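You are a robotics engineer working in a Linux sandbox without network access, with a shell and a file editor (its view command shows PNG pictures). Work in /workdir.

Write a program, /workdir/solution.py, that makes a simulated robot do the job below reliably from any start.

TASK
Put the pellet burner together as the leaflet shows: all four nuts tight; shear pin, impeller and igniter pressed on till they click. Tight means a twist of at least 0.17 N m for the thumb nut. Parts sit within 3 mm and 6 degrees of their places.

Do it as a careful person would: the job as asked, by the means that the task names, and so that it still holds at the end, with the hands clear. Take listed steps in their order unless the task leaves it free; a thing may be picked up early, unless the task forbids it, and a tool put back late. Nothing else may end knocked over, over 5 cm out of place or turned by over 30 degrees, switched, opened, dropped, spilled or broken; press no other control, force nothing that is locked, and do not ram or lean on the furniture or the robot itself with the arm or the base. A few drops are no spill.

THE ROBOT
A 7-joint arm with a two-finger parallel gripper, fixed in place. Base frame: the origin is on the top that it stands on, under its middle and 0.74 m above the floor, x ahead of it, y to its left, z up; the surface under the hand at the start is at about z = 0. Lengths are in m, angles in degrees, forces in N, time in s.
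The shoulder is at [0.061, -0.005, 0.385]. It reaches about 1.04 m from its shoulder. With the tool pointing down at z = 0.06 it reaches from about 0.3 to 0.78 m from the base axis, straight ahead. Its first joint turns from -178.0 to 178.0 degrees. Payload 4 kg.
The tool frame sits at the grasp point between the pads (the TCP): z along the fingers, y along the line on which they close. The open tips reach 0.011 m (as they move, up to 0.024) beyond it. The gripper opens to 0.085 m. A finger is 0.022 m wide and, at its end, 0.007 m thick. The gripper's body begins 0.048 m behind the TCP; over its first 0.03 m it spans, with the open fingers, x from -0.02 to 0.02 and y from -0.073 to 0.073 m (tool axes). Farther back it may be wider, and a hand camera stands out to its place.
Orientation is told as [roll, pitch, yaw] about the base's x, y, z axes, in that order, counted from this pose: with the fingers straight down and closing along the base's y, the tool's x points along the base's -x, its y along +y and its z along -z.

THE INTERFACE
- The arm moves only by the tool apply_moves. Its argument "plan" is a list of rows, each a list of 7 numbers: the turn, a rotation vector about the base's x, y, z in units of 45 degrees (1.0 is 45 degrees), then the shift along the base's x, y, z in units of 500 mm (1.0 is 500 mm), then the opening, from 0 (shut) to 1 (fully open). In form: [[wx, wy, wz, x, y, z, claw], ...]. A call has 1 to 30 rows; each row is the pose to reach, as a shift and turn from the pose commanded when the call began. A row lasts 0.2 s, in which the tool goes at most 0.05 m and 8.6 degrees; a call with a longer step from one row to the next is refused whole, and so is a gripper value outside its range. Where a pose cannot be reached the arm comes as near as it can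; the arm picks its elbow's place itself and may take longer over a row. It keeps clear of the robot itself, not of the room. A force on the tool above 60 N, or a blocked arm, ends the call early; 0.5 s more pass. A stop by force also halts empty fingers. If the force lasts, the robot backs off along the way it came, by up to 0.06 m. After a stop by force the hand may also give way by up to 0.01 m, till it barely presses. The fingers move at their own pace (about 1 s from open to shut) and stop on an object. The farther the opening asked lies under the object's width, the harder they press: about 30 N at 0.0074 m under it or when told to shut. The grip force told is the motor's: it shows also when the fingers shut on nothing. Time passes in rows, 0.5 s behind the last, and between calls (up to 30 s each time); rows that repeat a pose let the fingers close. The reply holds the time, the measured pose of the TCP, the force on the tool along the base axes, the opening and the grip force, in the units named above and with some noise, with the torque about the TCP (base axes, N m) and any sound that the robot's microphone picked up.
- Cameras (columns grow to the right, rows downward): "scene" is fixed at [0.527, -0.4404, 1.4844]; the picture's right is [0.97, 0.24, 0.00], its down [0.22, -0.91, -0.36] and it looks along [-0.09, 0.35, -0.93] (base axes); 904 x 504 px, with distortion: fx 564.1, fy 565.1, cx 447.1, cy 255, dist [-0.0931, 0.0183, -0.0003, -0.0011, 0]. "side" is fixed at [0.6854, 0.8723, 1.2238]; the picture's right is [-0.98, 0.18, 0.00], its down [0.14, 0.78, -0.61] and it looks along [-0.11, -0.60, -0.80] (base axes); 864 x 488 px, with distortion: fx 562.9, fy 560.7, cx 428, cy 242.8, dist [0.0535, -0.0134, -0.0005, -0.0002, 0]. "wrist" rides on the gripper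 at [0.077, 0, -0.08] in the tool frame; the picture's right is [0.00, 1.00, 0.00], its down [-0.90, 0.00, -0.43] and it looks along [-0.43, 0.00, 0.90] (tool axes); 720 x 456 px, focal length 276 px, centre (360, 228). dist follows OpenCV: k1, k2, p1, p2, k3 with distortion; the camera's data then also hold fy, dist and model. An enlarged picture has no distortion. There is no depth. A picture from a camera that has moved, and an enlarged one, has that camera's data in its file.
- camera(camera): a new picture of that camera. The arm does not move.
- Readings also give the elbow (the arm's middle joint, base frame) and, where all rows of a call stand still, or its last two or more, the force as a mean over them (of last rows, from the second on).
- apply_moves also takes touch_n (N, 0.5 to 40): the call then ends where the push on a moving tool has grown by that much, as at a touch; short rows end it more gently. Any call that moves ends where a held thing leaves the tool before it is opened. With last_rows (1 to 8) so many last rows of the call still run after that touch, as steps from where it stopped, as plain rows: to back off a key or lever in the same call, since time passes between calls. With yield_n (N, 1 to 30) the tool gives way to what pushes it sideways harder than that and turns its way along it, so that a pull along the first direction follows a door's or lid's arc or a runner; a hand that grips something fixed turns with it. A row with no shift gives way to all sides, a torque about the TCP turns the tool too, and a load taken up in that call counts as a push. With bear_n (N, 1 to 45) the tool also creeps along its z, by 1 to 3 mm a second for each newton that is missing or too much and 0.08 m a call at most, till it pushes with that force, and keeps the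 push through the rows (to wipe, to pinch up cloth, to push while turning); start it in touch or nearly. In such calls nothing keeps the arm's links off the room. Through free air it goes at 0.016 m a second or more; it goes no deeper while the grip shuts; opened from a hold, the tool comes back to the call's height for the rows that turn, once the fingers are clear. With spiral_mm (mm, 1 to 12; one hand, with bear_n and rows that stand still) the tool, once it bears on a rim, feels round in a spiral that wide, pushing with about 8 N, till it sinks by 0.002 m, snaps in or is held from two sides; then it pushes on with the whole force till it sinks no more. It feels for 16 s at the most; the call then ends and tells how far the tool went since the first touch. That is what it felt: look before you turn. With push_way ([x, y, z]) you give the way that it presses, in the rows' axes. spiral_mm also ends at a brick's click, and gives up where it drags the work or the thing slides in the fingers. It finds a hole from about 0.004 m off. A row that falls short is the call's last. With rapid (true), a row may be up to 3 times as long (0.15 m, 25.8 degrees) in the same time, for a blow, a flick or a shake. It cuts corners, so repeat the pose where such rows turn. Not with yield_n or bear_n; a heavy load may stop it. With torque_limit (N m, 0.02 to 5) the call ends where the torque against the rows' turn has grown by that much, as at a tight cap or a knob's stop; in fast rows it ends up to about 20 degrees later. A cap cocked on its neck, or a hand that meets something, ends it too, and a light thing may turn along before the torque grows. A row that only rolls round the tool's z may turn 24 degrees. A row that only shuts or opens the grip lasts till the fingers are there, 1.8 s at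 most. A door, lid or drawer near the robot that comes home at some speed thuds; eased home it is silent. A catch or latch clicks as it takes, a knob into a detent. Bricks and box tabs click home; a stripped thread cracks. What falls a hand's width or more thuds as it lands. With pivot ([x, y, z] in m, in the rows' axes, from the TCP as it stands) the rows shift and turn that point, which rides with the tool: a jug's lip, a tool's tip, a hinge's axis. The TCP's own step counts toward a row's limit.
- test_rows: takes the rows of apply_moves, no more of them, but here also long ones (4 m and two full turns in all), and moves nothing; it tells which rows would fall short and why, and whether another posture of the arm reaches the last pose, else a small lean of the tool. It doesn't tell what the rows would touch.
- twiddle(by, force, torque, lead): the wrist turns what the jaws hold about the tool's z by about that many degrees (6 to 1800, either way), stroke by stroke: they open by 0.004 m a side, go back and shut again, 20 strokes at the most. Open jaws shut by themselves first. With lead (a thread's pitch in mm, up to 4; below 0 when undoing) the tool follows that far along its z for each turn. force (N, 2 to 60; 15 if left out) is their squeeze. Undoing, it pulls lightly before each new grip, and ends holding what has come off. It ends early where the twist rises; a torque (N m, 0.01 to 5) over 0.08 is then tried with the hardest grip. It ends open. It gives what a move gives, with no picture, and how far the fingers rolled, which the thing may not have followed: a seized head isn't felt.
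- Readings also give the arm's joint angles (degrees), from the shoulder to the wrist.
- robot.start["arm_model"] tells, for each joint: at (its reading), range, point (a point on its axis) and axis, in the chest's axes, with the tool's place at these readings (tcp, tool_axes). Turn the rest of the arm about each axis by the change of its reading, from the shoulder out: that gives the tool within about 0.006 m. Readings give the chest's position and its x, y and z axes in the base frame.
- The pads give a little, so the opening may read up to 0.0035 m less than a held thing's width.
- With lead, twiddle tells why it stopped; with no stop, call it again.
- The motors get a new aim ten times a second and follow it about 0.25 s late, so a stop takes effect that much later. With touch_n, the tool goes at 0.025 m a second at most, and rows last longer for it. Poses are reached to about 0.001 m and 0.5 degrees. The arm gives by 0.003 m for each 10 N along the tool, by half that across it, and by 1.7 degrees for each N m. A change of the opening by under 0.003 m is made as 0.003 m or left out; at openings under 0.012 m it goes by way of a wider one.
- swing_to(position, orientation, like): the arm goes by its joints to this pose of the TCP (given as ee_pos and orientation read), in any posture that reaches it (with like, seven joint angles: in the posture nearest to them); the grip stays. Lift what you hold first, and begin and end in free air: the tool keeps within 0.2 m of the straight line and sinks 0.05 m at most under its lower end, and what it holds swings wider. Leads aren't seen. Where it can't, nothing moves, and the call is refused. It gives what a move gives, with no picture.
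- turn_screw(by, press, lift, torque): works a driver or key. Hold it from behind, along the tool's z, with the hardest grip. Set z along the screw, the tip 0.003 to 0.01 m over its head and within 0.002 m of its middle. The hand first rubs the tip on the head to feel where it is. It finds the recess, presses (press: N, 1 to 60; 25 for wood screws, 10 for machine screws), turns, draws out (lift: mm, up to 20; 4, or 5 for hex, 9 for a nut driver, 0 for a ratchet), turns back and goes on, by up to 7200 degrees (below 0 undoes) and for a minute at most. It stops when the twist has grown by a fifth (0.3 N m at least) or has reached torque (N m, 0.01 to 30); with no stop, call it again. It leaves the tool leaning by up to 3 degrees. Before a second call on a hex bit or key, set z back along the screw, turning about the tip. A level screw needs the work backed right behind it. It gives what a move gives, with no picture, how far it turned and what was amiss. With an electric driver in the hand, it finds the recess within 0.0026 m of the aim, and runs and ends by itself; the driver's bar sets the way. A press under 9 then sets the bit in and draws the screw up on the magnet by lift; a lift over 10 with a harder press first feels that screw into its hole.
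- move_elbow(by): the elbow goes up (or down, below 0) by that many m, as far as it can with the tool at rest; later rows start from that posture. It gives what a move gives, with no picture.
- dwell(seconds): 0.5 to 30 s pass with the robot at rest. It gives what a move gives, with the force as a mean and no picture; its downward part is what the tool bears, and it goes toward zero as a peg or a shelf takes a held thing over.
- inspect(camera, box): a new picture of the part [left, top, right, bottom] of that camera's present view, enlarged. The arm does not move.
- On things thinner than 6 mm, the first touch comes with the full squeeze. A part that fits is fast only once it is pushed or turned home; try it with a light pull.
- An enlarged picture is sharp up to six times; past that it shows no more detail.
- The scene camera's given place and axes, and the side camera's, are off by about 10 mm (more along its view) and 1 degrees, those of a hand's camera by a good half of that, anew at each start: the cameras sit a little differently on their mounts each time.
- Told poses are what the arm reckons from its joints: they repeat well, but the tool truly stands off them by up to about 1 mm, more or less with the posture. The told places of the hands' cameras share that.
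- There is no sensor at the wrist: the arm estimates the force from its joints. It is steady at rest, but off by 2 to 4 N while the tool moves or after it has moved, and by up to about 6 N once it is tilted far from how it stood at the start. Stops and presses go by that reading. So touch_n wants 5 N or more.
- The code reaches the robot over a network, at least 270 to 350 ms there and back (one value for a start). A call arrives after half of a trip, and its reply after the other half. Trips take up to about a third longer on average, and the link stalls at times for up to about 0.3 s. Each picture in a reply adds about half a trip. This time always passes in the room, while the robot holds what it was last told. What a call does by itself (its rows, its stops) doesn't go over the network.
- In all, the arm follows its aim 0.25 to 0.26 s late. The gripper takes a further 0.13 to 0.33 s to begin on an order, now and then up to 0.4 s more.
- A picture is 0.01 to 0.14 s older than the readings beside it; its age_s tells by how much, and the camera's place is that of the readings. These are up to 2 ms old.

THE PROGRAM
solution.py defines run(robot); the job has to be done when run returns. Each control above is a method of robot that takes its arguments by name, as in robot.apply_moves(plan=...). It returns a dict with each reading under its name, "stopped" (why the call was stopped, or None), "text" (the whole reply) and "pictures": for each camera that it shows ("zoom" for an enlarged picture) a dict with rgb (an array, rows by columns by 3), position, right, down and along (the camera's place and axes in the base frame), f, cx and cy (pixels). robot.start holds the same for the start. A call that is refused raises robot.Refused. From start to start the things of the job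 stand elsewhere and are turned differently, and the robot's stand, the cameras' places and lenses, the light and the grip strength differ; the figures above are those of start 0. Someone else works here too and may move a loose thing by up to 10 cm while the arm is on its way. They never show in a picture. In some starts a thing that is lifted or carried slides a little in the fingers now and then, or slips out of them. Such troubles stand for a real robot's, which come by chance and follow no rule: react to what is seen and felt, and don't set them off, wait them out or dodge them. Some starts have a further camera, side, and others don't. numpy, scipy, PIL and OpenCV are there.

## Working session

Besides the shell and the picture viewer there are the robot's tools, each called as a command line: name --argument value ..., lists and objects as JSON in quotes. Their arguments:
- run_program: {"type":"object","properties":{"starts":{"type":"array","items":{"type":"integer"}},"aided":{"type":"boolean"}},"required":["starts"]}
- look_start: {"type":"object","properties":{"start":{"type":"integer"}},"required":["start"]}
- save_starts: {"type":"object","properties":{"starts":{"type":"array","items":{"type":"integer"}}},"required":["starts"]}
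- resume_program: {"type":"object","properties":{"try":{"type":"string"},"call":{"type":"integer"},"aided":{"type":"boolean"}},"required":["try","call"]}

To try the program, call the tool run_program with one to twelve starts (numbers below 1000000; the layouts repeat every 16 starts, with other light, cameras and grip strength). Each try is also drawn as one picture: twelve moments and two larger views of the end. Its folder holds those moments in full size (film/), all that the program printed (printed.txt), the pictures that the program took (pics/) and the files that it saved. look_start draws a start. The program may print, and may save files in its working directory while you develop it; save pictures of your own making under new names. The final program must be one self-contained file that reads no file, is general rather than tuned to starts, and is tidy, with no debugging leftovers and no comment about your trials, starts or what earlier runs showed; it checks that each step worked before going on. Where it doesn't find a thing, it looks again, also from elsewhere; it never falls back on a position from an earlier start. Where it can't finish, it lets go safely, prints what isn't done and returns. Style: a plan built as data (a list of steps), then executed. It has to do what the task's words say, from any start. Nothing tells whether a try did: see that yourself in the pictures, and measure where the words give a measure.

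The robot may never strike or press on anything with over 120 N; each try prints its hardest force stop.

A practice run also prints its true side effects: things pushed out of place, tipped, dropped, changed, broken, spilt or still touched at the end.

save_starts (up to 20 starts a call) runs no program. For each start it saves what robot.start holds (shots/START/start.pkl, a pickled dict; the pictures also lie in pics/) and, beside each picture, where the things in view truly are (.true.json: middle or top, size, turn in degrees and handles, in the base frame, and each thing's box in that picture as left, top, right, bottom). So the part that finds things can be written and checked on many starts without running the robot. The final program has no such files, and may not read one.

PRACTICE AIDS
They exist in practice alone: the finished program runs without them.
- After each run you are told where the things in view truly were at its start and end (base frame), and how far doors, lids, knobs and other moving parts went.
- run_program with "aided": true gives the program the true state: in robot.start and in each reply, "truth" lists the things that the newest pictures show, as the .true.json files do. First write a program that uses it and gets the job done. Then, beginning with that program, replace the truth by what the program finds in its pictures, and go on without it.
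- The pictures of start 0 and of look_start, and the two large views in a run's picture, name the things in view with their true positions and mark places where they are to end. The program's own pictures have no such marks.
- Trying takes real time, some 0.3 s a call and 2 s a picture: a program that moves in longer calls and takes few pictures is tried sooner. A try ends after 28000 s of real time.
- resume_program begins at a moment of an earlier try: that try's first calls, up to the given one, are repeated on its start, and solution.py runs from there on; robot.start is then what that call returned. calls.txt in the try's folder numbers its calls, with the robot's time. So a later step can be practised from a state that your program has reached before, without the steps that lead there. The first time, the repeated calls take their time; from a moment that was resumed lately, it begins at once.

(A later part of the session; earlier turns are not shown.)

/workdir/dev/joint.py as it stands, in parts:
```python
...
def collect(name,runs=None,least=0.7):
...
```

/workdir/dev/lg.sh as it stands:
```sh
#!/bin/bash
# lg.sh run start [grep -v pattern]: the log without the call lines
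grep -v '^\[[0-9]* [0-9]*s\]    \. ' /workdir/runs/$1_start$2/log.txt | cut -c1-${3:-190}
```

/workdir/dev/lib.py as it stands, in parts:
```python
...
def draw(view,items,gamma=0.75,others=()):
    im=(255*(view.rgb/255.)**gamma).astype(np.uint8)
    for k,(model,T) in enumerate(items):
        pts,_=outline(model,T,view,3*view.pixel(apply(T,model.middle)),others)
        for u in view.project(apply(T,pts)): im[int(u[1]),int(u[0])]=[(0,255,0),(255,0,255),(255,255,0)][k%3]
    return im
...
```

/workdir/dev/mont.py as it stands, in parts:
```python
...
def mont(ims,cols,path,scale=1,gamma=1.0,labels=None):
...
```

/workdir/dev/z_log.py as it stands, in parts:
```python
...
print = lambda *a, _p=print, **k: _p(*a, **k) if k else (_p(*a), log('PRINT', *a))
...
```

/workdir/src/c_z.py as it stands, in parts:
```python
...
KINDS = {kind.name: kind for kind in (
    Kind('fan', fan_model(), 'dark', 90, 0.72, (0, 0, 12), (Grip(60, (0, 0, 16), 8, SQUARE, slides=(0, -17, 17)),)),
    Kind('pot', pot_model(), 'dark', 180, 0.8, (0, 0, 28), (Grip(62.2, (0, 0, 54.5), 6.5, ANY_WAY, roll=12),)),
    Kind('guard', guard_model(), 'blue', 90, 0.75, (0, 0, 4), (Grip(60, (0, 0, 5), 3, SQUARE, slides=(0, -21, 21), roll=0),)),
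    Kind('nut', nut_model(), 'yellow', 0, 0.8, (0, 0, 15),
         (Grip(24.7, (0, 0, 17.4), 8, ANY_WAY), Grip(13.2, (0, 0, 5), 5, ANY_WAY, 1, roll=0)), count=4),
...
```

View /tmp/m.png

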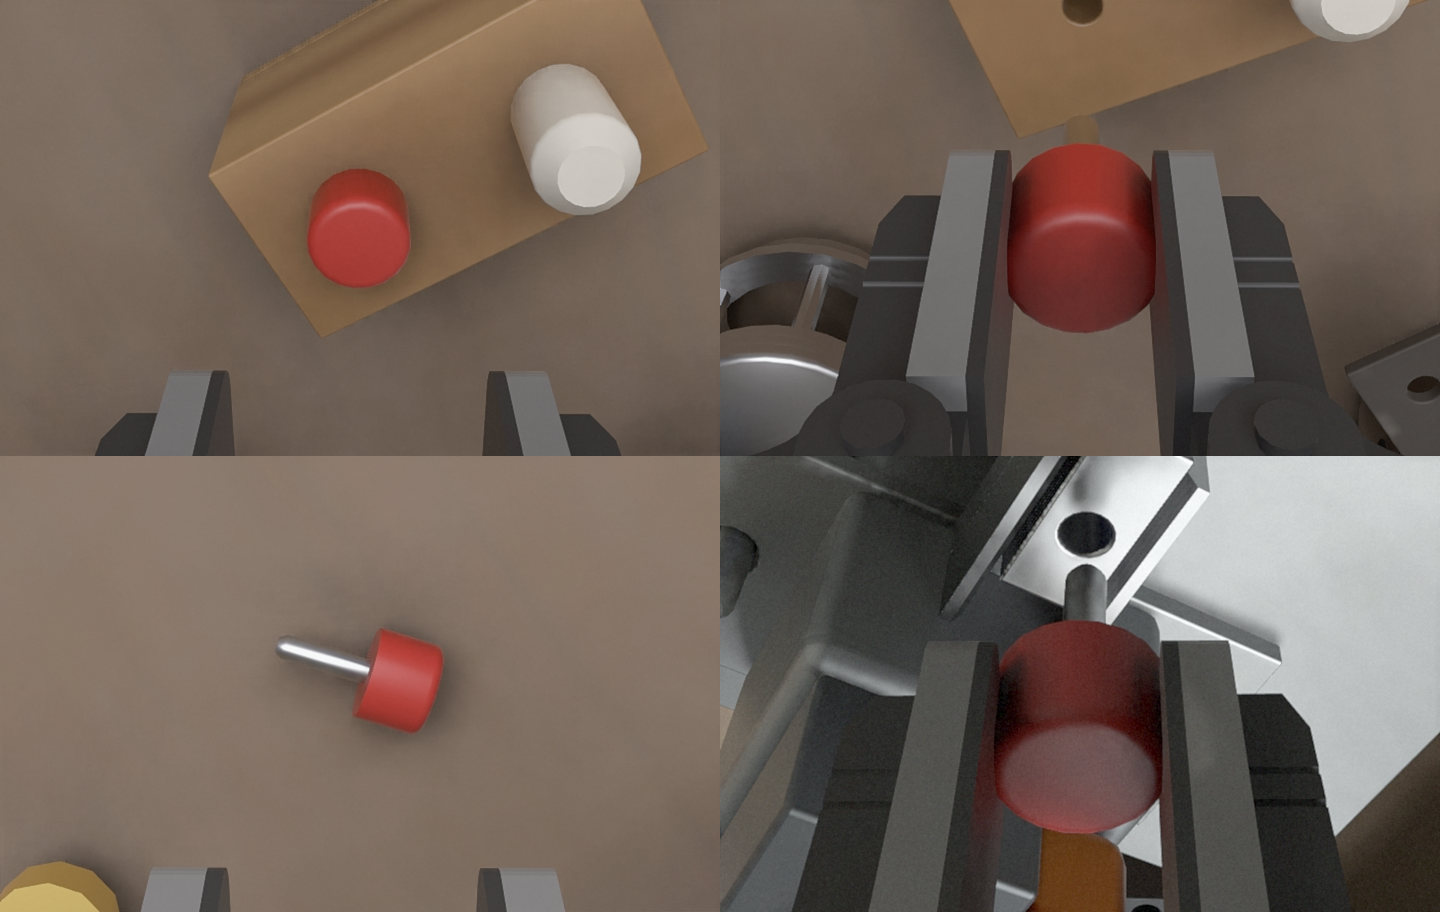

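```bash
cd /workdir; dev/lg.sh 016 8 210 | grep -A42 -m1 'FIT auger' | grep -v FIT; echo; dev/lg.sh 016 3 200 | grep -v FIT | sed -n '/does not go in/,$p' | head -75
```

```text
[114 210s] choose == auger hold (77.7 -30.5 -5.4 | [-100.4  -41.3  -65.1] -156.7) w 26 cost 1.6 open 31 cpu 5
[120 230s] refit auger 0.92 (365.5 34.4 19.0 | [-82.5   2.    1.8] -91.9) d[ 0.46 -2.33  2.54] r[  0.78 -31.4   -1.42] vs-truth [0.85 8.17 1.56] yaw -180 tilt 2 
[120 230s] PRINT auger: the auger needs another hold
[120 230s] choose == auger hold (98.3 -23.7 19.9 | [22.8 44.6 -9.5] -57.8) w 26 cost 2.4 open 35 cpu 3
[126 250s] refit auger 0.77 (364.5 31.3 18.6 | [-37.7   1.5   0.5] -91.2) d[-1.04 -3.04 -0.49] r[ -2.07 -44.77  -0.89] vs-truth [0.8  5.06 2.37] yaw -179 tilt 2 
[126 250s] PRINT auger: the auger needs another hold
[126 250s] choose == auger hold (95.3 -2.7 30.9 | [-1.9 -4.6] 112.1) w 26 cost 2.4 open 40 cpu 2
[132 270s] refit auger 0.95 (366.5 35.3 18.4 | [-98.4   1.3   1.5] -92.0) d[ 2.01  3.98 -0.16] r[ 1.89 60.65  1.02] vs-truth [1.66 9.08 1.88] yaw -180 tilt 2 
[132 270s] PRINT auger: the auger needs another hold
[132 270s] choose == auger hold (99.7 -29.1 10.6 | [-41.4 -57.2 -24.2] 139.8) w 26 cost 2.2 open 40 cpu 6
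[135 279s] refit auger 0.94 (366.6 41.1 18.1 | [174.8   0.1  -1.9] -92.0) d[ 0.09  5.76 -0.34] r[ 2.63 86.74  2.29] vs-truth [ 1.73 14.83  2.25] yaw 180 tilt 2 
[135 279s] PRINT auger: the auger needs another hold
[135 279s] choose == auger hold (82.3 -5.4 -30.5 | [175.7   0.5 -14.2] 67.7) w 26 cost 1.6 open 40 
[140 294s] refit auger 1.03 (367.7 53.2 20.3 | [ 4.6  2.7 -0.1] -92.4) d[ 1.12 12.19  2.29] r[  6.68 169.92   5.92] vs-truth [ 2.35 27.11  2.44] yaw 180 tilt 2 
[140 294s] PRINT auger: the auger needs another hold
[140 294s] choose == auger hold (93.7 10.6 29.1 | [ -7.7 -18.5  -1.3] -66.7) w 26 cost 1.7 open 40 
[143 299s] refit auger 1.05 (366.5 53.9 19.1 | [-7.5  2.1  0.1] -91.8) d[-1.15  0.65 -1.23] r[-0.21 12.1   1.02] vs-truth [ 1.93 27.69  2.15] yaw -180 tilt 2 
[143 299s] PRINT auger: the auger needs another hold
[143 299s] choose == auger hold (94.3 5.4 30.5 | [ 3.8  9.3 -0.3] 112.3) w 26 cost 1.7 open 40 cpu 3
[148 317s] refit auger 0.97 (366.6 53.2 20.0 | [-0.9  2.7] -92.0) d[ 0.08 -0.71  0.92] r[ 0.34 -6.6  -0.45] vs-truth [ 1.76 27.02  2.26] yaw 180 tilt 2 
[154 328s] gauge d[ 0.76 -0.24  0.36] r[ 0.08  0.27 -0.19] m [0.52 0.77] vs-truth [ 1.18 26.55  1.72] yaw -180 tilt 2 
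[159 336s] gauge d[-0.19 -0.06  0.07] r[0.01 0.02 0.09] m [0.49 0.77] vs-truth [ 0.06 26.17  1.17] yaw -180 tilt 1 
[160 336s] sight_seat d[-0.3   0.21  0.35] r[0.   0.   0.12] mouth [0. 0.] m [0.78 0.46] 
[163 342s] sink by 15.6 -> 13.0 off [ 0.68 -0.53] 
[166 344s] gauge d[-9.19 -2.09 -1.27] r[-0.8  -1.61  2.59] m [0.37 0.64] vs-truth [ 3.62 27.25  2.58] yaw 179 tilt 13 
[167 344s] sight_seat d[0.15 0.27 0.12] r[ 0.    0.   -0.05] mouth [0. 0.] m [0.8  0.41] 
[169 347s] gauge d[ 0.2   0.08 -0.15] r[-0.22 -0.03 -0.04] m [0.39 0.64] vs-truth [ 2.06 27.82  1.39] yaw 179 tilt 12 
[170 347s] sight_seat d[-0.07 -0.09 -0.01] r[ 0.    0.   -0.04] mouth [0. 0.] m [0.8  0.47] 
[174 353s] PRINT auger: the auger has left the fingers
[177 357s] refit auger 0.51 (229.2 -28.4 97.8 | [0.1 0.4] -89.9) d[0. 0. 0.] r[-0. -0.  0.] vs-truth [-0.71 30.29 17.29] yaw 179 tilt 8 
[183 367s] refit rest 1.25 (410.0 -89.5 -0.1 | [-0.5  0.5] -89.9) d[ 0.05 -1.93  2.73] r[-0.23  0.76  0.19]  
[186 373s] refit auger 1.08 (234.8 -235.8 75.6 | [177.5  -0.2   7.7] 92.0) d[-2.45  8.98 -0.47] r[ -9.37 177.06  10.19] vs-truth [  1.94 -14.84   2.62] yaw 1 tilt 8 
[186 373s] look_round [ 229.29 -109.71   97.29] cpu 2
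[190 380s] check sits bearing 0.59 (-63.7 -18.0 -0.4 | [ 0.9 -0.1] -0.6) d[-0.52  0.02 -0.26] r[-0.02 -0.83 -0.  ] vs-truth [-0.38 -0.93 -0.19] yaw 1 tilt 2 

[205 334s] PRINT pin: the pin does not go in
[208 340s] gauge d[ 0.64  0.12 -0.14] r[-0.22  1.05  0.06] m [0.9  0.66] vs-truth [-0.24 -0.42  1.01] yaw -0 tilt 2 
[209 340s] sight_seat d[ 1.28  0.   -0.02] r[0.   0.   0.11] mouth [-0.12  1.09] m [0.67 0.21] 
[214 347s] sink by 11.5 -> 9.7 off [-0.38  0.54] 
[216 350s] sink by 11.8 -> 5.8 off [-0.45 -0.56] 
[219 353s] gauge d[ 0.5  -0.03 -0.13] r[ 0.01  1.02 -0.01] m [0.92 0.66] vs-truth [-0.26  0.17  0.72] yaw -0 tilt 2 
[220 353s] sight_seat d[-1.    0.16 -0.17] r[ 0.    0.   -0.55] mouth [0.03 1.21] m [0.68 0.22] 
[222 357s] sink by 11.3 -> 11.7 off [0.04 0.55] 
[224 360s] sink by 14.2 -> 6.4 off [ 0.29 -0.08] 
[230 370s] gauge d[ 0.42 -0.01  0.03] r[ 0.2   1.07 -0.08] m [0.88 0.66] vs-truth [0.44 0.24 1.22] yaw -0 tilt 2 
[231 370s] sight_seat d[0.17 0.69 0.07] r[0.   0.   0.28] mouth [ 0.29 -0.78] m [0.75 0.27] 
[233 374s] sink by 11.9 -> 13.5 off [1.87 0.32] 
[234 376s] PRINT pin: the pin cannot be fitted as it is held
[240 396s] sink by 28.0 -> -64.3 off [ 95.15 425.89] 
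[243 400s] refit pin 1.05 (372.3 349.5 8.9 | [ 81.5 -46.5  47. ] -149.0) d[-2.67  1.22  6.74] r[-25.84 -15.39   1.85] vs-truth [ 0.18  0.72 -0.13] yaw -0 tilt 92 
[243 400s] lay_aside  
[243 400s] choose == pin hold (17.1 9.9 27.4 | [-0. 70.] 30.0) w 18 cost 3.8 open 32 cpu 4
[249 419s] refit pin 1.09 (372.6 349.0 8.9 | [ 80.6 -46.9  46.5] -147.7) d[ 0.33 -0.47 -0.04] r[0.42 0.27 0.42] vs-truth [ 0.41  0.2  -0.03] yaw 0 tilt 92 
[254 428s] gauge d[1.55 0.01 0.82] r[-0.03  4.6   0.1 ] m [0.94 0.64] vs-truth [-0.9   2.42 -0.25] yaw 0 tilt 92 
[259 443s] sink by 28.0 -> -63.7 off [ 75.04 438.16] 
[262 446s] refit pin 1.14 (355.2 362.5 8.9 | [ 81.1 -46.6  46.8] 89.2) d[0.3  2.01 6.05] r[ 0.22 22.02 -0.7 ] vs-truth [-0.29  0.37 -0.16] yaw 0 tilt 92 
[262 446s] lay_aside  cpu 3
[262 446s] choose == pin hold (17.1 9.9 27.4 | [-0. 70.] 30.0) w 18 cost 3.8 open 32 cpu 3
[268 457s] refit pin 0.97 (358.9 362.4 1.9 | [ 47.7 -49.9  24.1] 121.2) d[ 3.7  -0.09 -6.92] r[ -0.35 -21.73  -0.77] vs-truth [ 2.31  0.1  -1.32] yaw 0 tilt 92 
[272 466s] PRINT pin: the pin did not come up
[275 469s] refit pin 0.09 (358.7 362.6 47.4 | [ 47.8 -50.1  24.3] 121.3) d[0. 0. 0.] r[0. 0. 0.] vs-truth [-11.87   0.3   37.09] yaw 0 tilt 180 
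[282 474s] look_round [373.13 362.3   53.09] 
[287 486s] check sits auger 1.22 (-101.9 -16.9 18.6 | [ 0.  -0.2] -0.4) d[ 0.66 -0.34  0.48] r[-0.13 -0.05  0.  ] vs-truth [0.01 0.72 1.11] yaw -0 tilt 0 
[287 486s] choose == pin hold (-3.9 4.6 -8.6 | [177.3  -0.  -31.3] -50.0) w 5 cost 2.7 open 19 cpu 5
[292 501s] refit pin 1.13 (385.4 362.9 31.1 | [-179.8    0. ] 172.3) d[ 0.06  0.14 -0.6 ] r[-0.12  0.12 -4.62] vs-truth [ 0.36  0.88 -0.41] yaw 0 tilt 180 
[296 510s] PRINT pin: the pin did not come up
[301 524s] sink by 28.0 -> -50.9 off [201.76 450.86] 
[304 527s] refit pin 0.04 (481.6 373.2 15.6 | [110.5  23.5 -36.9] 45.7) d[0. 0. 0.] r[0. 0. 0.] vs-truth [82.89 10.54  1.38] yaw -0 tilt 92 
[311 538s] refit cover 0.97 (540.7 191.1 0.4 | [-0.5 -0.2] 74.8) d[-0.73  0.04 -0.34] r[-0.08  0.32  0.03] vs-truth [ 0.49  0.06 -0.21] yaw -0 tilt 0 
[311 538s] refit mug 0.83 (645.5 342.9 0.4 | [-0.2  0.6] -5.9) d[-3.44  0.44  0.63] r[ 0.16  4.51 -0.95]  
[317 551s] refit pin 0.00 (200.8 -622.0 37.7 | [ 1.3 -0.1] -121.5) d[0. 0. 0.] r[0. 0. 0.] vs-truth [-205.51 -971.81   44.27] yaw 0 tilt 92 
[323 562s] refit pin 0.55 (377.6 367.6 9.0 | [-2.6 89.9  2.6] -34.3) d[-3.3   9.58  7.29] r[  7.    20.66 -24.17] vs-truth [-15.07   9.58  -0.02] yaw -0 tilt 92 
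[323 562s] look_round [488.89 360.54  10.38] 
[323 562s] lay_aside  
[323 562s] choose == pin hold (-19.8 0.0 27.4 | [-0. 70.] 180.0) w 18 cost 3.7 open 32 cpu 3
[328 573s] refit pin 0.63 (388.4 360.0 8.9 | [ 25.8  87.3 -25.8] 4.3) d[10.76 -7.59 -0.03] r[0.05 0.08 2.39] vs-truth [-3.99  2.55 -0.07] yaw 0 tilt 92 
[333 582s] gauge d[-4.04 -0.45  3.74] r[ 0.47 14.01  0.84] m [0.82 0.65] vs-truth [-8.18  5.16  1.01] yaw 0 tilt 92 
[338 599s] sink by 28.0 -> -61.6 off [126.58 304.63] 
[341 602s] refit pin 0.88 (407.7 226.8 1.8 | [ 0.1 68.2] 120.1) d[ 1.27 -0.2  -3.19] r[ 0.09  0.34 -0.12] vs-truth [  7.46 -12.7   -1.44] yaw 0 tilt 92 
[341 602s] lay_aside  cpu 4
[341 602s] choose == pin hold (-11.1 0.0 45.5 | [  0. -45.] -0.0) w 18 cost 2.8 open 32 cpu 3
[347 621s] refit pin 0.62 (409.7 223.5 9.0 | [ 127.1    0.6 -126.9] -61.0) d[ 2.01 -3.31  7.18] r[-18.92 -10.87  -0.35] vs-truth [  9.   -15.    -0.05] yaw 0 tilt 92 
[347 621s] PRINT pin: the pin needs another hold
[347 621s] choose == pin hold (-19.8 0.0 27.4 | [-0. 70.] 180.0) w 18 cost 3.8 open 32 cpu 4
[353 640s] refit pin 0.81 (408.5 224.4 8.8 | [-2.1 89.9  2.1] 116.5) d[-1.18  0.94 -0.13] r[ 0.16  0.08 -0.38] vs-truth [  7.91 -14.01  -0.12] yaw 0 tilt 92 
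[358 650s] gauge d[ 0.63 -0.02  1.17] r[0.07 4.33 0.05] m [0.8  0.64] vs-truth [  7.31 -13.26   0.07] yaw 0 tilt 92 
[363 665s] sink by 28.0 -> -64.4 off [ 74.31 437.78] 
[366 668s] refit pin 0.68 (357.5 364.1 1.6 | [-0.2 68.3  0.1] -1.2) d[ 3.36  3.98 -0.56] r[-0.34  0.06 -1.16] vs-truth [-15.07   0.87  -1.65] yaw -0 tilt 92 
[366 668s] lay_aside  cpu 3
[366 668s] choose == pin hold (-11.1 0.0 45.5 | [  0. -45.] -0.0) w 18 cost 2.8 open 32 cpu 3
[372 687s] refit pin 0.60 (353.6 363.1 8.9 | [ 92.2  50.9 -92.2] 122.8) d[-3.9  -1.    7.33] r[ 0.15 21.68  1.6 ] vs-truth [-17.87   0.29  -0.06] yaw -0 tilt 92 
[372 687s] PRINT pin: the pin needs another hold
[372 687s] choose == pin hold (-19.8 0.0 27.4 | [-0. 70.] 180.0) w 18 cost 3.8 open 32 cpu 3
[378 705s] refit pin 0.82 (358.5 363.5 2.0 | [ 0.  68.4] 0.1) d[ 4.92  0.36 -6.98] r[  0.14 -21.6   -0.57] vs-truth [-14.04   0.49  -1.31] yaw 0 tilt 92 
[383 715s] gauge d[-0.45  0.04  1.83] r[-0.    4.87 -0.17] m [0.65 0.63] vs-truth [-14.65  -0.19  -2.07] yaw 0 tilt 92 
[385 722s] sink by 28.0 -> -64.6 off [ 74.28 438.34] 
[388 725s] refit pin 0.69 (353.5 360.1 1.6 | [ 0.2 68.4 -0.1] 1.5) d[-0.64 -0.63 -0.27] r[0.17 0.26 1.03] vs-truth [-15.09   0.38  -1.64] yaw -0 tilt 92 
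[388 725s] lay_aside  cpu 3
[388 725s] choose == pin hold (-11.1 0.0 45.5 | [  0. -45.] -0.0) w 18 cost 2.8 open 32 cpu 3
[394 744s] refit pin 0.61 (349.5 359.7 8.9 | [ 125.3    4.3 -125.2] 176.7) d[-4.   -0.36  7.31] r[-0.45 21.64 -0.62] vs-truth [-17.99  -0.12  -0.07] yaw -0 tilt 92 
[394 744s] PRINT pin: the pin needs another hold
[394 744s] choose == pin hold (-19.8 0.0 27.4 | [-0. 70.] 180.0) w 18 cost 3.8 open 32 cpu 4
[400 763s] refit pin 0.82 (354.7 359.9 2.0 | [ 0.1 68.4] 1.6) d[ 5.28  0.22 -6.95] r[  0.43 -21.62   0.81] vs-truth [-13.81   0.29  -1.29] yaw -0 tilt 92 
[405 773s] gauge d[-0.55  0.05  2.03] r[-0.03  5.1  -0.2 ] m [0.64 0.63] vs-truth [-14.13   0.3   -1.92] yaw 0 tilt 92 
[407 780s] sink by 28.0 -> -64.6 off [ 74.05 437.94] 
[410 783s] refit pin 0.70 (353.2 360.4 1.7 | [-0.1 68.4] -0.7) d[-0.68  0.07 -0.26] r[-0.09  0.29 -0.68] vs-truth [-14.36   0.22  -1.62] yaw 0 tilt 92 
[410 783s] lay_aside  cpu 3
[410 783s] choose == pin hold (-11.1 0.0 45.5 | [  0. -45.] -0.0) w 18 cost 2.8 open 32 cpu 3
[416 802s] refit pin 0.61 (348.9 360.2 8.9 | [ 111.6   27.9 -111.6] 151.4) d[-4.24 -0.2   7.29] r[ 0.23 21.62  0.1 ] vs-truth [-17.51   0.03  -0.06] yaw 0 tilt 92 
[416 802s] PRINT pin: the pin needs another hold
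```

```bash
cd /workdir; for k in 1 4; do dev/lg.sh 016 $k 170 | grep -v 'FIT\|gauge\|sight' | tail -n +3; echo; done; grep -B3 -A3 REFUSED runs/016_start1/log.txt | cut -c1-200;  grep -B14 -m1 'screw_down' runs/016_start4/log.txt | cut -c1-230
```

```text
[44 69s] survey stations 5 spreader:1.17 nut:1.10 stand:1.08 igniter:1.00 pin:1.00 fan:1.07 nut:1.05 rest:1.05 nut:1.03 guard:1.01 cover:1.01 motor:1.01 funnel:0.98 beari
[44 69s] choose == fan hold (1.7 -0.0 28.3 | [ 0. -8.] 180.0) w 60 cost 0.7 open 74 
[48 103s] refit fan 1.17 (319.1 178.5 -0.4 | [-0.1 -0.1] 63.9) d[ 0.05 -1.02  2.12] r[ 0.42  0.6  -0.02] vs-truth [ 1.04  0.45 -0.76] yaw -0 tilt 0 
[60 127s] sink by 51.0 -> 0.2 off [0.28 0.  ] 
[63 130s] check sits fan 1.04 (-19.9 61.2 0.1 | [ 0.  -0.1] 90.2) d[ 0.35 -0.15  0.15] r[ 0.06 -0.15  0.  ] vs-truth [ 1.03  0.51 -0.09] yaw 0 tilt 0 
[63 130s] choose == pot hold (-2.5 1.5 68.3 | [ -0. -12.] -30.0) w 62 cost 1.0 open 76 
[69 141s] refit pot 1.02 (37.0 -247.0 -0.1 | [-0.   0.1] 167.4) d[-0.31 -0.69  0.98] r[-0.03 -0.38 -0.06] vs-truth [ 0.96 -0.98 -0.44] yaw 0 tilt 0 
[78 151s] refit nut 1.16 (149.5 -399.2 0.1 | [-0.  -0.1] 6.3) d[-0.23 -0.7  -0.25] r[-0.06 -0.4  -1.42] vs-truth [ 1.49 -1.19 -0.37] yaw 0 tilt 0 
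[78 151s] refit pot 0.10 (37.0 -247.0 -0.1 | [-0.   0.1] 167.4) d[0. 0. 0.] r[0. 0. 0.] vs-truth [-45.04 -23.98  -0.44] yaw 0 tilt 0 
[78 151s] look_round [  39.02 -248.96   68.19] cpu 10
[78 151s] PRINT pot: the fingers met something on their way
[78 151s] choose == pot hold (-2.5 1.5 68.3 | [ -0. -12.] -30.0) w 62 cost 1.0 open 76 
[82 169s] refit pot 1.04 (82.9 -223.7 0.1 | [-0.1  0.1] 167.5) d[ 0.35 -0.11  0.35] r[ 0.12 -0.32 -0.03] vs-truth [ 0.82 -0.75 -0.27] yaw 0 tilt 0 
[95 196s] sink by 50.3 -> 0.6 off [-0.15 -0.2 ] 
[98 198s] check sits pot 1.06 (112.2 -17.5 -44.6 | [-0.1  0.2] -179.5) d[0.04 0.16 0.32] r[-0.15 -0.15  0.  ] vs-truth [ 0.96 -0.01 -0.09] yaw -0 tilt 0 
[98 198s] choose == guard hold (-5.4 0.0 22.8 | [  0. -12.] 180.0) w 60 cost 1.0 open 74 
[105 212s] refit guard 1.18 (200.1 243.0 0.2 | [ 0.2 -0.2] 52.4) d[ 0.57 -1.72 -0.82] r[ 0.86  0.31 -0.32] vs-truth [ 1.11  0.97 -0.44] yaw 0 tilt 0 
[121 240s] sink by 25.5 -> 0.8 off [0.47 0.1 ] 
[124 243s] check sits guard 1.19 (-20.3 61.4 25.5 | [ 0.1 -0.1] 89.7) d[0.54 0.25 0.6 ] r[ 0.12 -0.18 -0.  ] vs-truth [ 1.25  0.62 -0.02] yaw -0 tilt 0 
[124 243s] choose == nut hold (0.0 0.0 33.7 | [0. 0.] 120.0) w 25 cost 0.0 open 39 
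[130 254s] refit nut 1.18 (346.0 -612.6 0.5 | [0.2 0.1] -8.2) d[-1.82  0.7   0.3 ] r[ 0.31  0.07 -2.47] vs-truth [ 1.    0.38 -0.  ] yaw -0 tilt 0 
[145 281s] sink by 17.6 -> 5.1 off [-0.51 -0.28] 
[148 284s] check sits nut 1.13 (-44.5 36.3 38.1 | [-0.1  0.1] 137.1) d[ 0.04 -0.19  5.17] r[-0.07 -0.14 -0.  ] vs-truth [2.07 0.7  0.82] yaw 0 tilt 0 
[226 465s] screw_down vs-truth [ 2.07 -0.3   0.65] yaw 0 tilt 0 
[226 465s] choose == nut hold (0.0 0.0 33.7 | [0. 0.] 100.0) w 25 cost 0.0 open 39 
[233 477s] refit nut 1.20 (257.7 -626.5 0.4 | [ 0.2 -0. ] 9.0) d[-1.96  0.81  0.62] r[0.28 0.19 1.79] vs-truth [ 0.7  -0.52 -0.05] yaw -0 tilt 0 
[245 500s] sink by 18.7 -> 5.1 off [-0.5  -0.17] 
[248 502s] check sits nut 1.15 (4.5 85.3 38.3 | [ 0.  -0.1] 161.6) d[-0.18  0.05  5.38] r[ 0.22 -0.12  0.  ] vs-truth [2.02 0.86 1.11] yaw -0 tilt 0 
[321 678s] screw_down vs-truth [1.02 0.86 0.74] yaw -0 tilt 0 
[321 678s] choose == nut hold (0.0 0.0 33.7 | [0. 0.] 100.0) w 25 cost 0.0 open 39 
[327 687s] refit nut 1.21 (149.0 -398.6 0.4 | [ 0.1 -0. ] 5.9) d[-0.51  0.57  0.24] r[ 0.18  0.09 -0.39] vs-truth [ 1.   -0.66 -0.13] yaw -0 tilt 0 
[339 708s] sink by 19.5 -> 5.4 off [-0.3   0.16] 
[342 711s] check sits nut 1.20 (112.7 44.5 8.3 | [-0.   0.1] 141.6) d[-0.41 -0.44  5.16] r[-0.02 -0.04  0.  ] vs-truth [ 1.24 -0.39  0.75] yaw -0 tilt 0 
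[392 823s] REFUSED apply_moves row 1 steps farther than a row can; nothing moved
[392 823s] PRINT nut: apply_moves was refused: row 1 steps farther than a row can; nothing moved
[393 823s] check sits nut 1.19 (112.0 44.7 4.5 | [-0.1  0.2] 139.3) d[-0.22  0.26  1.42] r[-0.1  -0.08 -0.  ] vs-truth [1.43 0.33 0.  ] yaw 0 tilt 0 
[425 905s] screw_down vs-truth [1.43 0.33 0.58] yaw 0 tilt 0 
[425 905s] choose == nut hold (0.4 -2.4 35.0 | [ 0. -8.] 100.0) w 25 cost 0.7 open 39 
[431 915s] refit nut 1.17 (213.2 -468.1 0.2 | [0.3 0. ] 16.8) d[-1.36  0.09  0.13] r[ 0.44  0.29 13.53] vs-truth [ 1.24 -0.2  -0.27] yaw -0 tilt 0 
[443 936s] sink by 19.4 -> 5.4 off [ 0.13 -0.21] 
[446 939s] check sits nut 1.18 (112.3 -79.7 8.0 | [0. 0.] 121.0) d[ 0.23 -0.06  4.69] r[ 0.14 -0.04  0.  ] vs-truth [ 1.29 -0.33  0.46] yaw 0 tilt 0 
[521 1188s] screw_down vs-truth [ 1.29 -0.33  0.77] yaw 0 tilt 0 
[521 1188s] PRINT The burner is put together.
[522 1190s] END rss 374 cpu 57

[49 110s] refit nut 1.20 (167.5 -400.9 0.1 | [0.1 0.1] 3.0) d[ 0.75  0.67 -0.03] r[ 0.04 -0.22  0.11] vs-truth [-1.51  1.06 -0.39] yaw -0 tilt 0 
[49 110s] survey stations 5 rest:1.24 nut:1.07 bearing:1.06 nut:1.06 spreader:1.06 funnel:1.05 fan:1.04 stand:1.02 igniter:1.00 pin:1.00 cover:1.00 guard:0.99 pot:0.93 mo
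[49 110s] choose == fan hold (21.9 1.4 29.5 | [  6.3 -19.9   1.1] 177.8) w 60 cost 3.4 open 78 cpu 5
[55 127s] refit fan 1.07 (144.2 149.6 0.2 | [-0.  -0.1] 18.6) d[-0.84  1.47  2.26] r[-0.28 -0.1   0.01] vs-truth [-1.83 -0.36 -0.19] yaw -0 tilt 0 
[71 160s] sink by 50.8 -> 0.1 off [-0.18 -0.34] 
[74 162s] check sits fan 1.06 (-19.9 60.5 0.2 | [-0.1  0. ] 0.1) d[-0.32 -0.14  0.16] r[0.03 0.06 0.  ] vs-truth [-0.62  0.7   0.36] yaw 0 tilt 0 
[74 162s] choose == pot hold (-1.0 -0.6 67.3 | [ 0. -5.] 30.0) w 62 cost 0.4 open 76 
[79 171s] refit pot 1.09 (308.8 -345.3 0.1 | [0.1 0. ] 97.7) d[ 0.22 -0.39  2.16] r[-0.47 -0.14 -0.09] vs-truth [-1.2   0.68 -0.28] yaw -0 tilt 0 
[92 195s] sink by 50.1 -> 0.3 off [-0.02  0.27] 
[95 198s] check sits pot 1.09 (112.4 -17.7 -44.7 | [0.1 0.1] -179.6) d[-0.18 -0.1   0.27] r[-0.13  0.11  0.  ] vs-truth [-1.05  0.75  0.12] yaw 0 tilt 0 
[95 198s] choose == guard hold (-0.0 -5.4 22.8 | [ -0. -12.] -90.0) w 60 cost 1.0 open 74 
[102 212s] refit guard 1.17 (170.9 268.4 0.7 | [ 0.1 -0. ] 26.1) d[-0.78  0.15 -0.09] r[ 0.07 -0.27  0.11] vs-truth [-0.06 -0.64  0.1 ] yaw 0 tilt 0 
[115 238s] sink by 25.4 -> 0.9 off [-0.85  0.47] 
[118 241s] check sits guard 1.18 (-20.5 60.4 25.3 | [0.2 0.1] -0.3) d[-0.38  0.47  0.3 ] r[ 0.06 -0.2  -0.  ] vs-truth [-1.68  0.    0.2 ] yaw -0 tilt 0 
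[118 241s] choose == nut hold (0.0 0.0 33.7 | [0. 0.] 100.0) w 25 cost 0.0 open 39 cpu 4
[125 255s] refit nut 1.22 (167.7 -400.8 0.2 | [0.1 0. ] 3.0) d[0.22 0.14 0.09] r[ 0.09 -0.06  0.  ] vs-truth [-1.3   1.18 -0.3 ] yaw -0 tilt 0 
[141 282s] sink by 17.8 -> 5.4 off [0.05 0.29] 
[144 285s] check sits nut 1.17 (-45.1 36.1 38.1 | [-0.1  0.1] 159.9) d[-0.08  0.55  5.09] r[-0.19 -0.08 -0.  ] vs-truth [-1.05  0.62  0.86] yaw -0 tilt 0 
[222 467s] screw_down vs-truth [-1.05 -0.38  0.77] yaw -0 tilt 0 
[222 467s] choose == nut hold (0.0 0.0 33.7 | [0. 0.] 120.0) w 25 cost 0.0 open 39 
[228 477s] refit nut 1.20 (213.9 -464.6 0.2 | [0.2 0.1] -11.1) d[-0.81 -0.27  0.31] r[  0.19   0.09 -13.47] vs-truth [-1.13  1.35 -0.27] yaw -0 tilt 0 
[240 499s] sink by 18.3 -> 5.6 off [-0.18  0.37] 
[243 502s] check sits nut 1.16 (4.4 85.3 38.5 | [-0.1  0. ] 129.3) d[-0.11  0.23  5.58] r[-0.17 -0.1  -0.  ] vs-truth [-2.01 -0.46  1.15] yaw 0 tilt 0 
[306 645s] screw_down vs-truth [-2.01 -0.46 -0.12] yaw 0 tilt 0 
[306 645s] choose == nut hold (1.5 -0.0 34.5 | [ 0. -5.] 180.0) w 25 cost 0.4 open 39 cpu 3
[312 655s] refit nut 1.16 (408.4 -191.1 0.3 | [0. 0.] 12.7) d[-0.89  0.77  0.04] r[ 0.08 -0.17 11.94] vs-truth [-1.64 -0.14 -0.19] yaw -0 tilt 0 
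[312 655s] PRINT nut: the nut needs another hold
[312 655s] choose == nut hold (3.8 -0.7 35.4 | [  0. -12.] 170.0) w 25 cost 1.0 open 39 cpu 4
[315 662s] refit nut 1.21 (408.3 -191.1 0.3 | [0. 0.] 13.5) d[-0.01 -0.02  0.  ] r[-0.04 -0.01  0.79] vs-truth [-1.65 -0.15 -0.18] yaw -0 tilt 0 
[329 684s] sink by 19.4 -> 5.6 off [-0.53  0.04] 
[332 687s] check sits nut 1.20 (112.3 44.6 8.1 | [0. 0.] 68.7) d[-0.29  0.04  5.17] r[ 0.03  0.   -0.  ] vs-truth [-1.26  0.47  1.12] yaw -0 tilt 0 
[406 866s] screw_down vs-truth [-1.26  0.47  0.95] yaw -0 tilt 0 
[406 866s] choose == nut hold (1.5 -4.0 36.0 | [ -0. -25.] 110.0) w 25 cost 2.1 open 39 cpu 2
[412 876s] refit nut 1.20 (102.5 -151.8 0.3 | [-0.  0.] 2.0) d[-0.05 -0.8   0.31] r[-0.05  0.1   0.71] vs-truth [-0.48  0.19 -0.19] yaw -0 tilt 0 
[428 901s] sink by 19.0 -> 5.8 off [-0.   -0.21] 
[431 904s] check sits nut 1.16 (112.4 -79.9 8.0 | [0.  0.1] 109.0) d[-0.03 -0.09  5.05] r[-0.01  0.06 -0.  ] vs-truth [-0.89  0.42  0.98] yaw 0 tilt 0 
[496 1108s] screw_down vs-truth [-0.89  0.42 -0.08] yaw 0 tilt 0 
[496 1108s] PRINT The burner is put together.
[497 1110s] END rss 369 cpu 63

[390 819s]    . apply_moves 30 {'torque_limit': 0.27} p [ 342.3 -190.3   99.1] F [-4.  6.  2.] Mz 0.05 w 23.0 g 42 q [-18  40  22 127 -45  21   1]  
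[391 822s]    . apply_moves 8 {'torque_limit': 0.27} p [ 343.7 -190.2   99. ] F [-2. 10. -2.] Mz -0.09 w 23.0 g 42 q [-12  42  30 127 -54  25 -22]  
[392 823s]    . apply_moves 1  p [ 343.8 -190.2   99. ] F [-3.  0. -2.] Mz -0.06 w 33.8 g 0 q [-12  42  31 127 -54  25 -22]  mean force: [-3.2, 0.48, -1.49]
[392 823s] REFUSED apply_moves row 1 steps farther than a row can; nothing moved
[392 823s] PRINT nut: apply_moves was refused: row 1 steps farther than a row can; nothing moved
[392 823s] FIT nut snap 392
[393 823s] check sits nut 1.19 (112.0 44.7 4.5 | [-0.1  0.2] 139.3) d[-0.22  0.26  1.42] r[-0.1  -0.08 -0.  ] vs-truth [1.43 0.33 0.  ] yaw 0 tilt 0 
[209 434s]    . apply_moves 7  p [332.9 -34.9 128.9] F [-2. -0.  0.] Mz -0.09 w 33.6 g 0 q [-11  31  -4 138  12  11  63]  
[210 436s]    . apply_moves 1  p [333.1 -35.  128.8] F [-1. -1.  0.] Mz -0.08 w 24.0 g 25 q [-11  31  -4 138  12  11  63]  mean force: [-1.57, -0.57, 0.1]
[211 444s]    . apply_moves 30 {'torque_limit': 0.27} p [333.3 -35.9 128.6] F [ 1. -2. -1.] Mz -0.21 w 23.2 g 25 q [  7  31  19 139 -41  15  -1]  
[212 447s]    . apply_moves 8 {'torque_limit': 0.27} p [333.2 -35.9 128.5] F [ 1. -2.  1.] Mz -0.04 w 23.2 g 25 q [ 13  32  27 139 -51  18 -22]  
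[213 449s]    . apply_moves 1  p [332.7 -34.9 128.7] F [1. 1. 0.] Mz -0.07 w 33.6 g 0 q [ 13  32  27 139 -51  18 -22]  mean force: [1.06, -0.13, 0.41]
[214 451s]    . apply_moves 7  p [332.5 -35.1 128.7] F [-1.  1. -0.] Mz -0.04 w 33.6 g 0 q [-11  31  -4 138  12  12  63]  
[215 453s]    . apply_moves 1  p [333.2 -35.4 128.7] F [ 2. -0. -0.] Mz -0.11 w 24.8 g 25 q [-11  31  -4 138  12  12  62]  mean force: [0.29, 0.24, -0.28]
[216 458s]    . apply_moves 30 {'torque_limit': 0.27} p [333.1 -35.6 128.6] F [-0.  1.  0.] Mz 0.10 w 24.4 g 25 q [ -2  31   7 138 -18  11  31] STOP stopped in row 18: the torque grew by the amount asked; the commanded pose is now
[217 459s]    . apply_moves 1  p [332.9 -35.5 128.6] F [-1.  2.  0.] Mz 0.09 w 33.6 g 0 q [ -2  31   7 138 -18  11  31]  mean force: [-0.94, 1.71, -0.01]
[218 460s]    . apply_moves 3  p [333.2 -35.3 128.7] F [-0.  1. -0.] Mz -0.11 w 33.6 g 0 q [-10  31  -4 138  12  12  64]  
[219 462s]    . apply_moves 1  p [333.  -35.3 128.6] F [-1.  1.  0.] Mz -0.11 w 24.8 g 25 q [-10  31  -4 138  11  12  64]  mean force: [-0.54, 0.88, 0.16]
[220 464s]    . apply_moves 30 {'torque_limit': 0.27} p [333.1 -35.3 128.6] F [ 0.  2. -0.] Mz -0.08 w 24.8 g 24 q [ -9  31  -2 138   6  12  57] STOP stopped in row 5: the torque grew by the amount asked; the commanded pose is now
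[221 466s]    . apply_moves 1  p [333.1 -35.3 128.5] F [ 0.  1. -1.] Mz -0.05 w 34.0 g 0 q [ -9  31  -2 138   6  12  57]  mean force: [0.06, 1.28, -0.64]
[222 467s]    . apply_moves 1  p [333.6 -35.4 154. ] F [-0.  2. -1.] Mz -0.09 w 34.0 g 0 q [-10  26  -4 137   6  18  57]  
[222 467s] screw_down vs-truth [-1.05 -0.38  0.77] yaw -0 tilt 0 
```

```bash
cd /workdir; grep -h 'heard' runs/016*/log.txt | sed 's/.*heard/heard/' | sort | uniq -c; cd dev; cat > /tmp/a.py <<'E'
import sys; sys.path.insert(0,'/workdir/dev')
from joint import *
D=collect('auger',['016_start8'],0.7)
ims=[]
for v,T,name,ch in D[:7]:
    print(name); ims.append(draw(v,[(KINDS['auger'].model,T)],0.6))
mont(ims[:6],2,'/tmp/m.png',1.0,1)
E
python /tmp/a.py
```

```text
      3 heard: thud
      2 heard: thud | stopped: the held thing left the tool; the commanded pose is now the measured one
016_start8:51:refit
016_start8:120:refit
016_start8:126:refit
016_start8:132:refit
016_start8:135:refit
016_start8:140:refit
016_start8:143:refit
```

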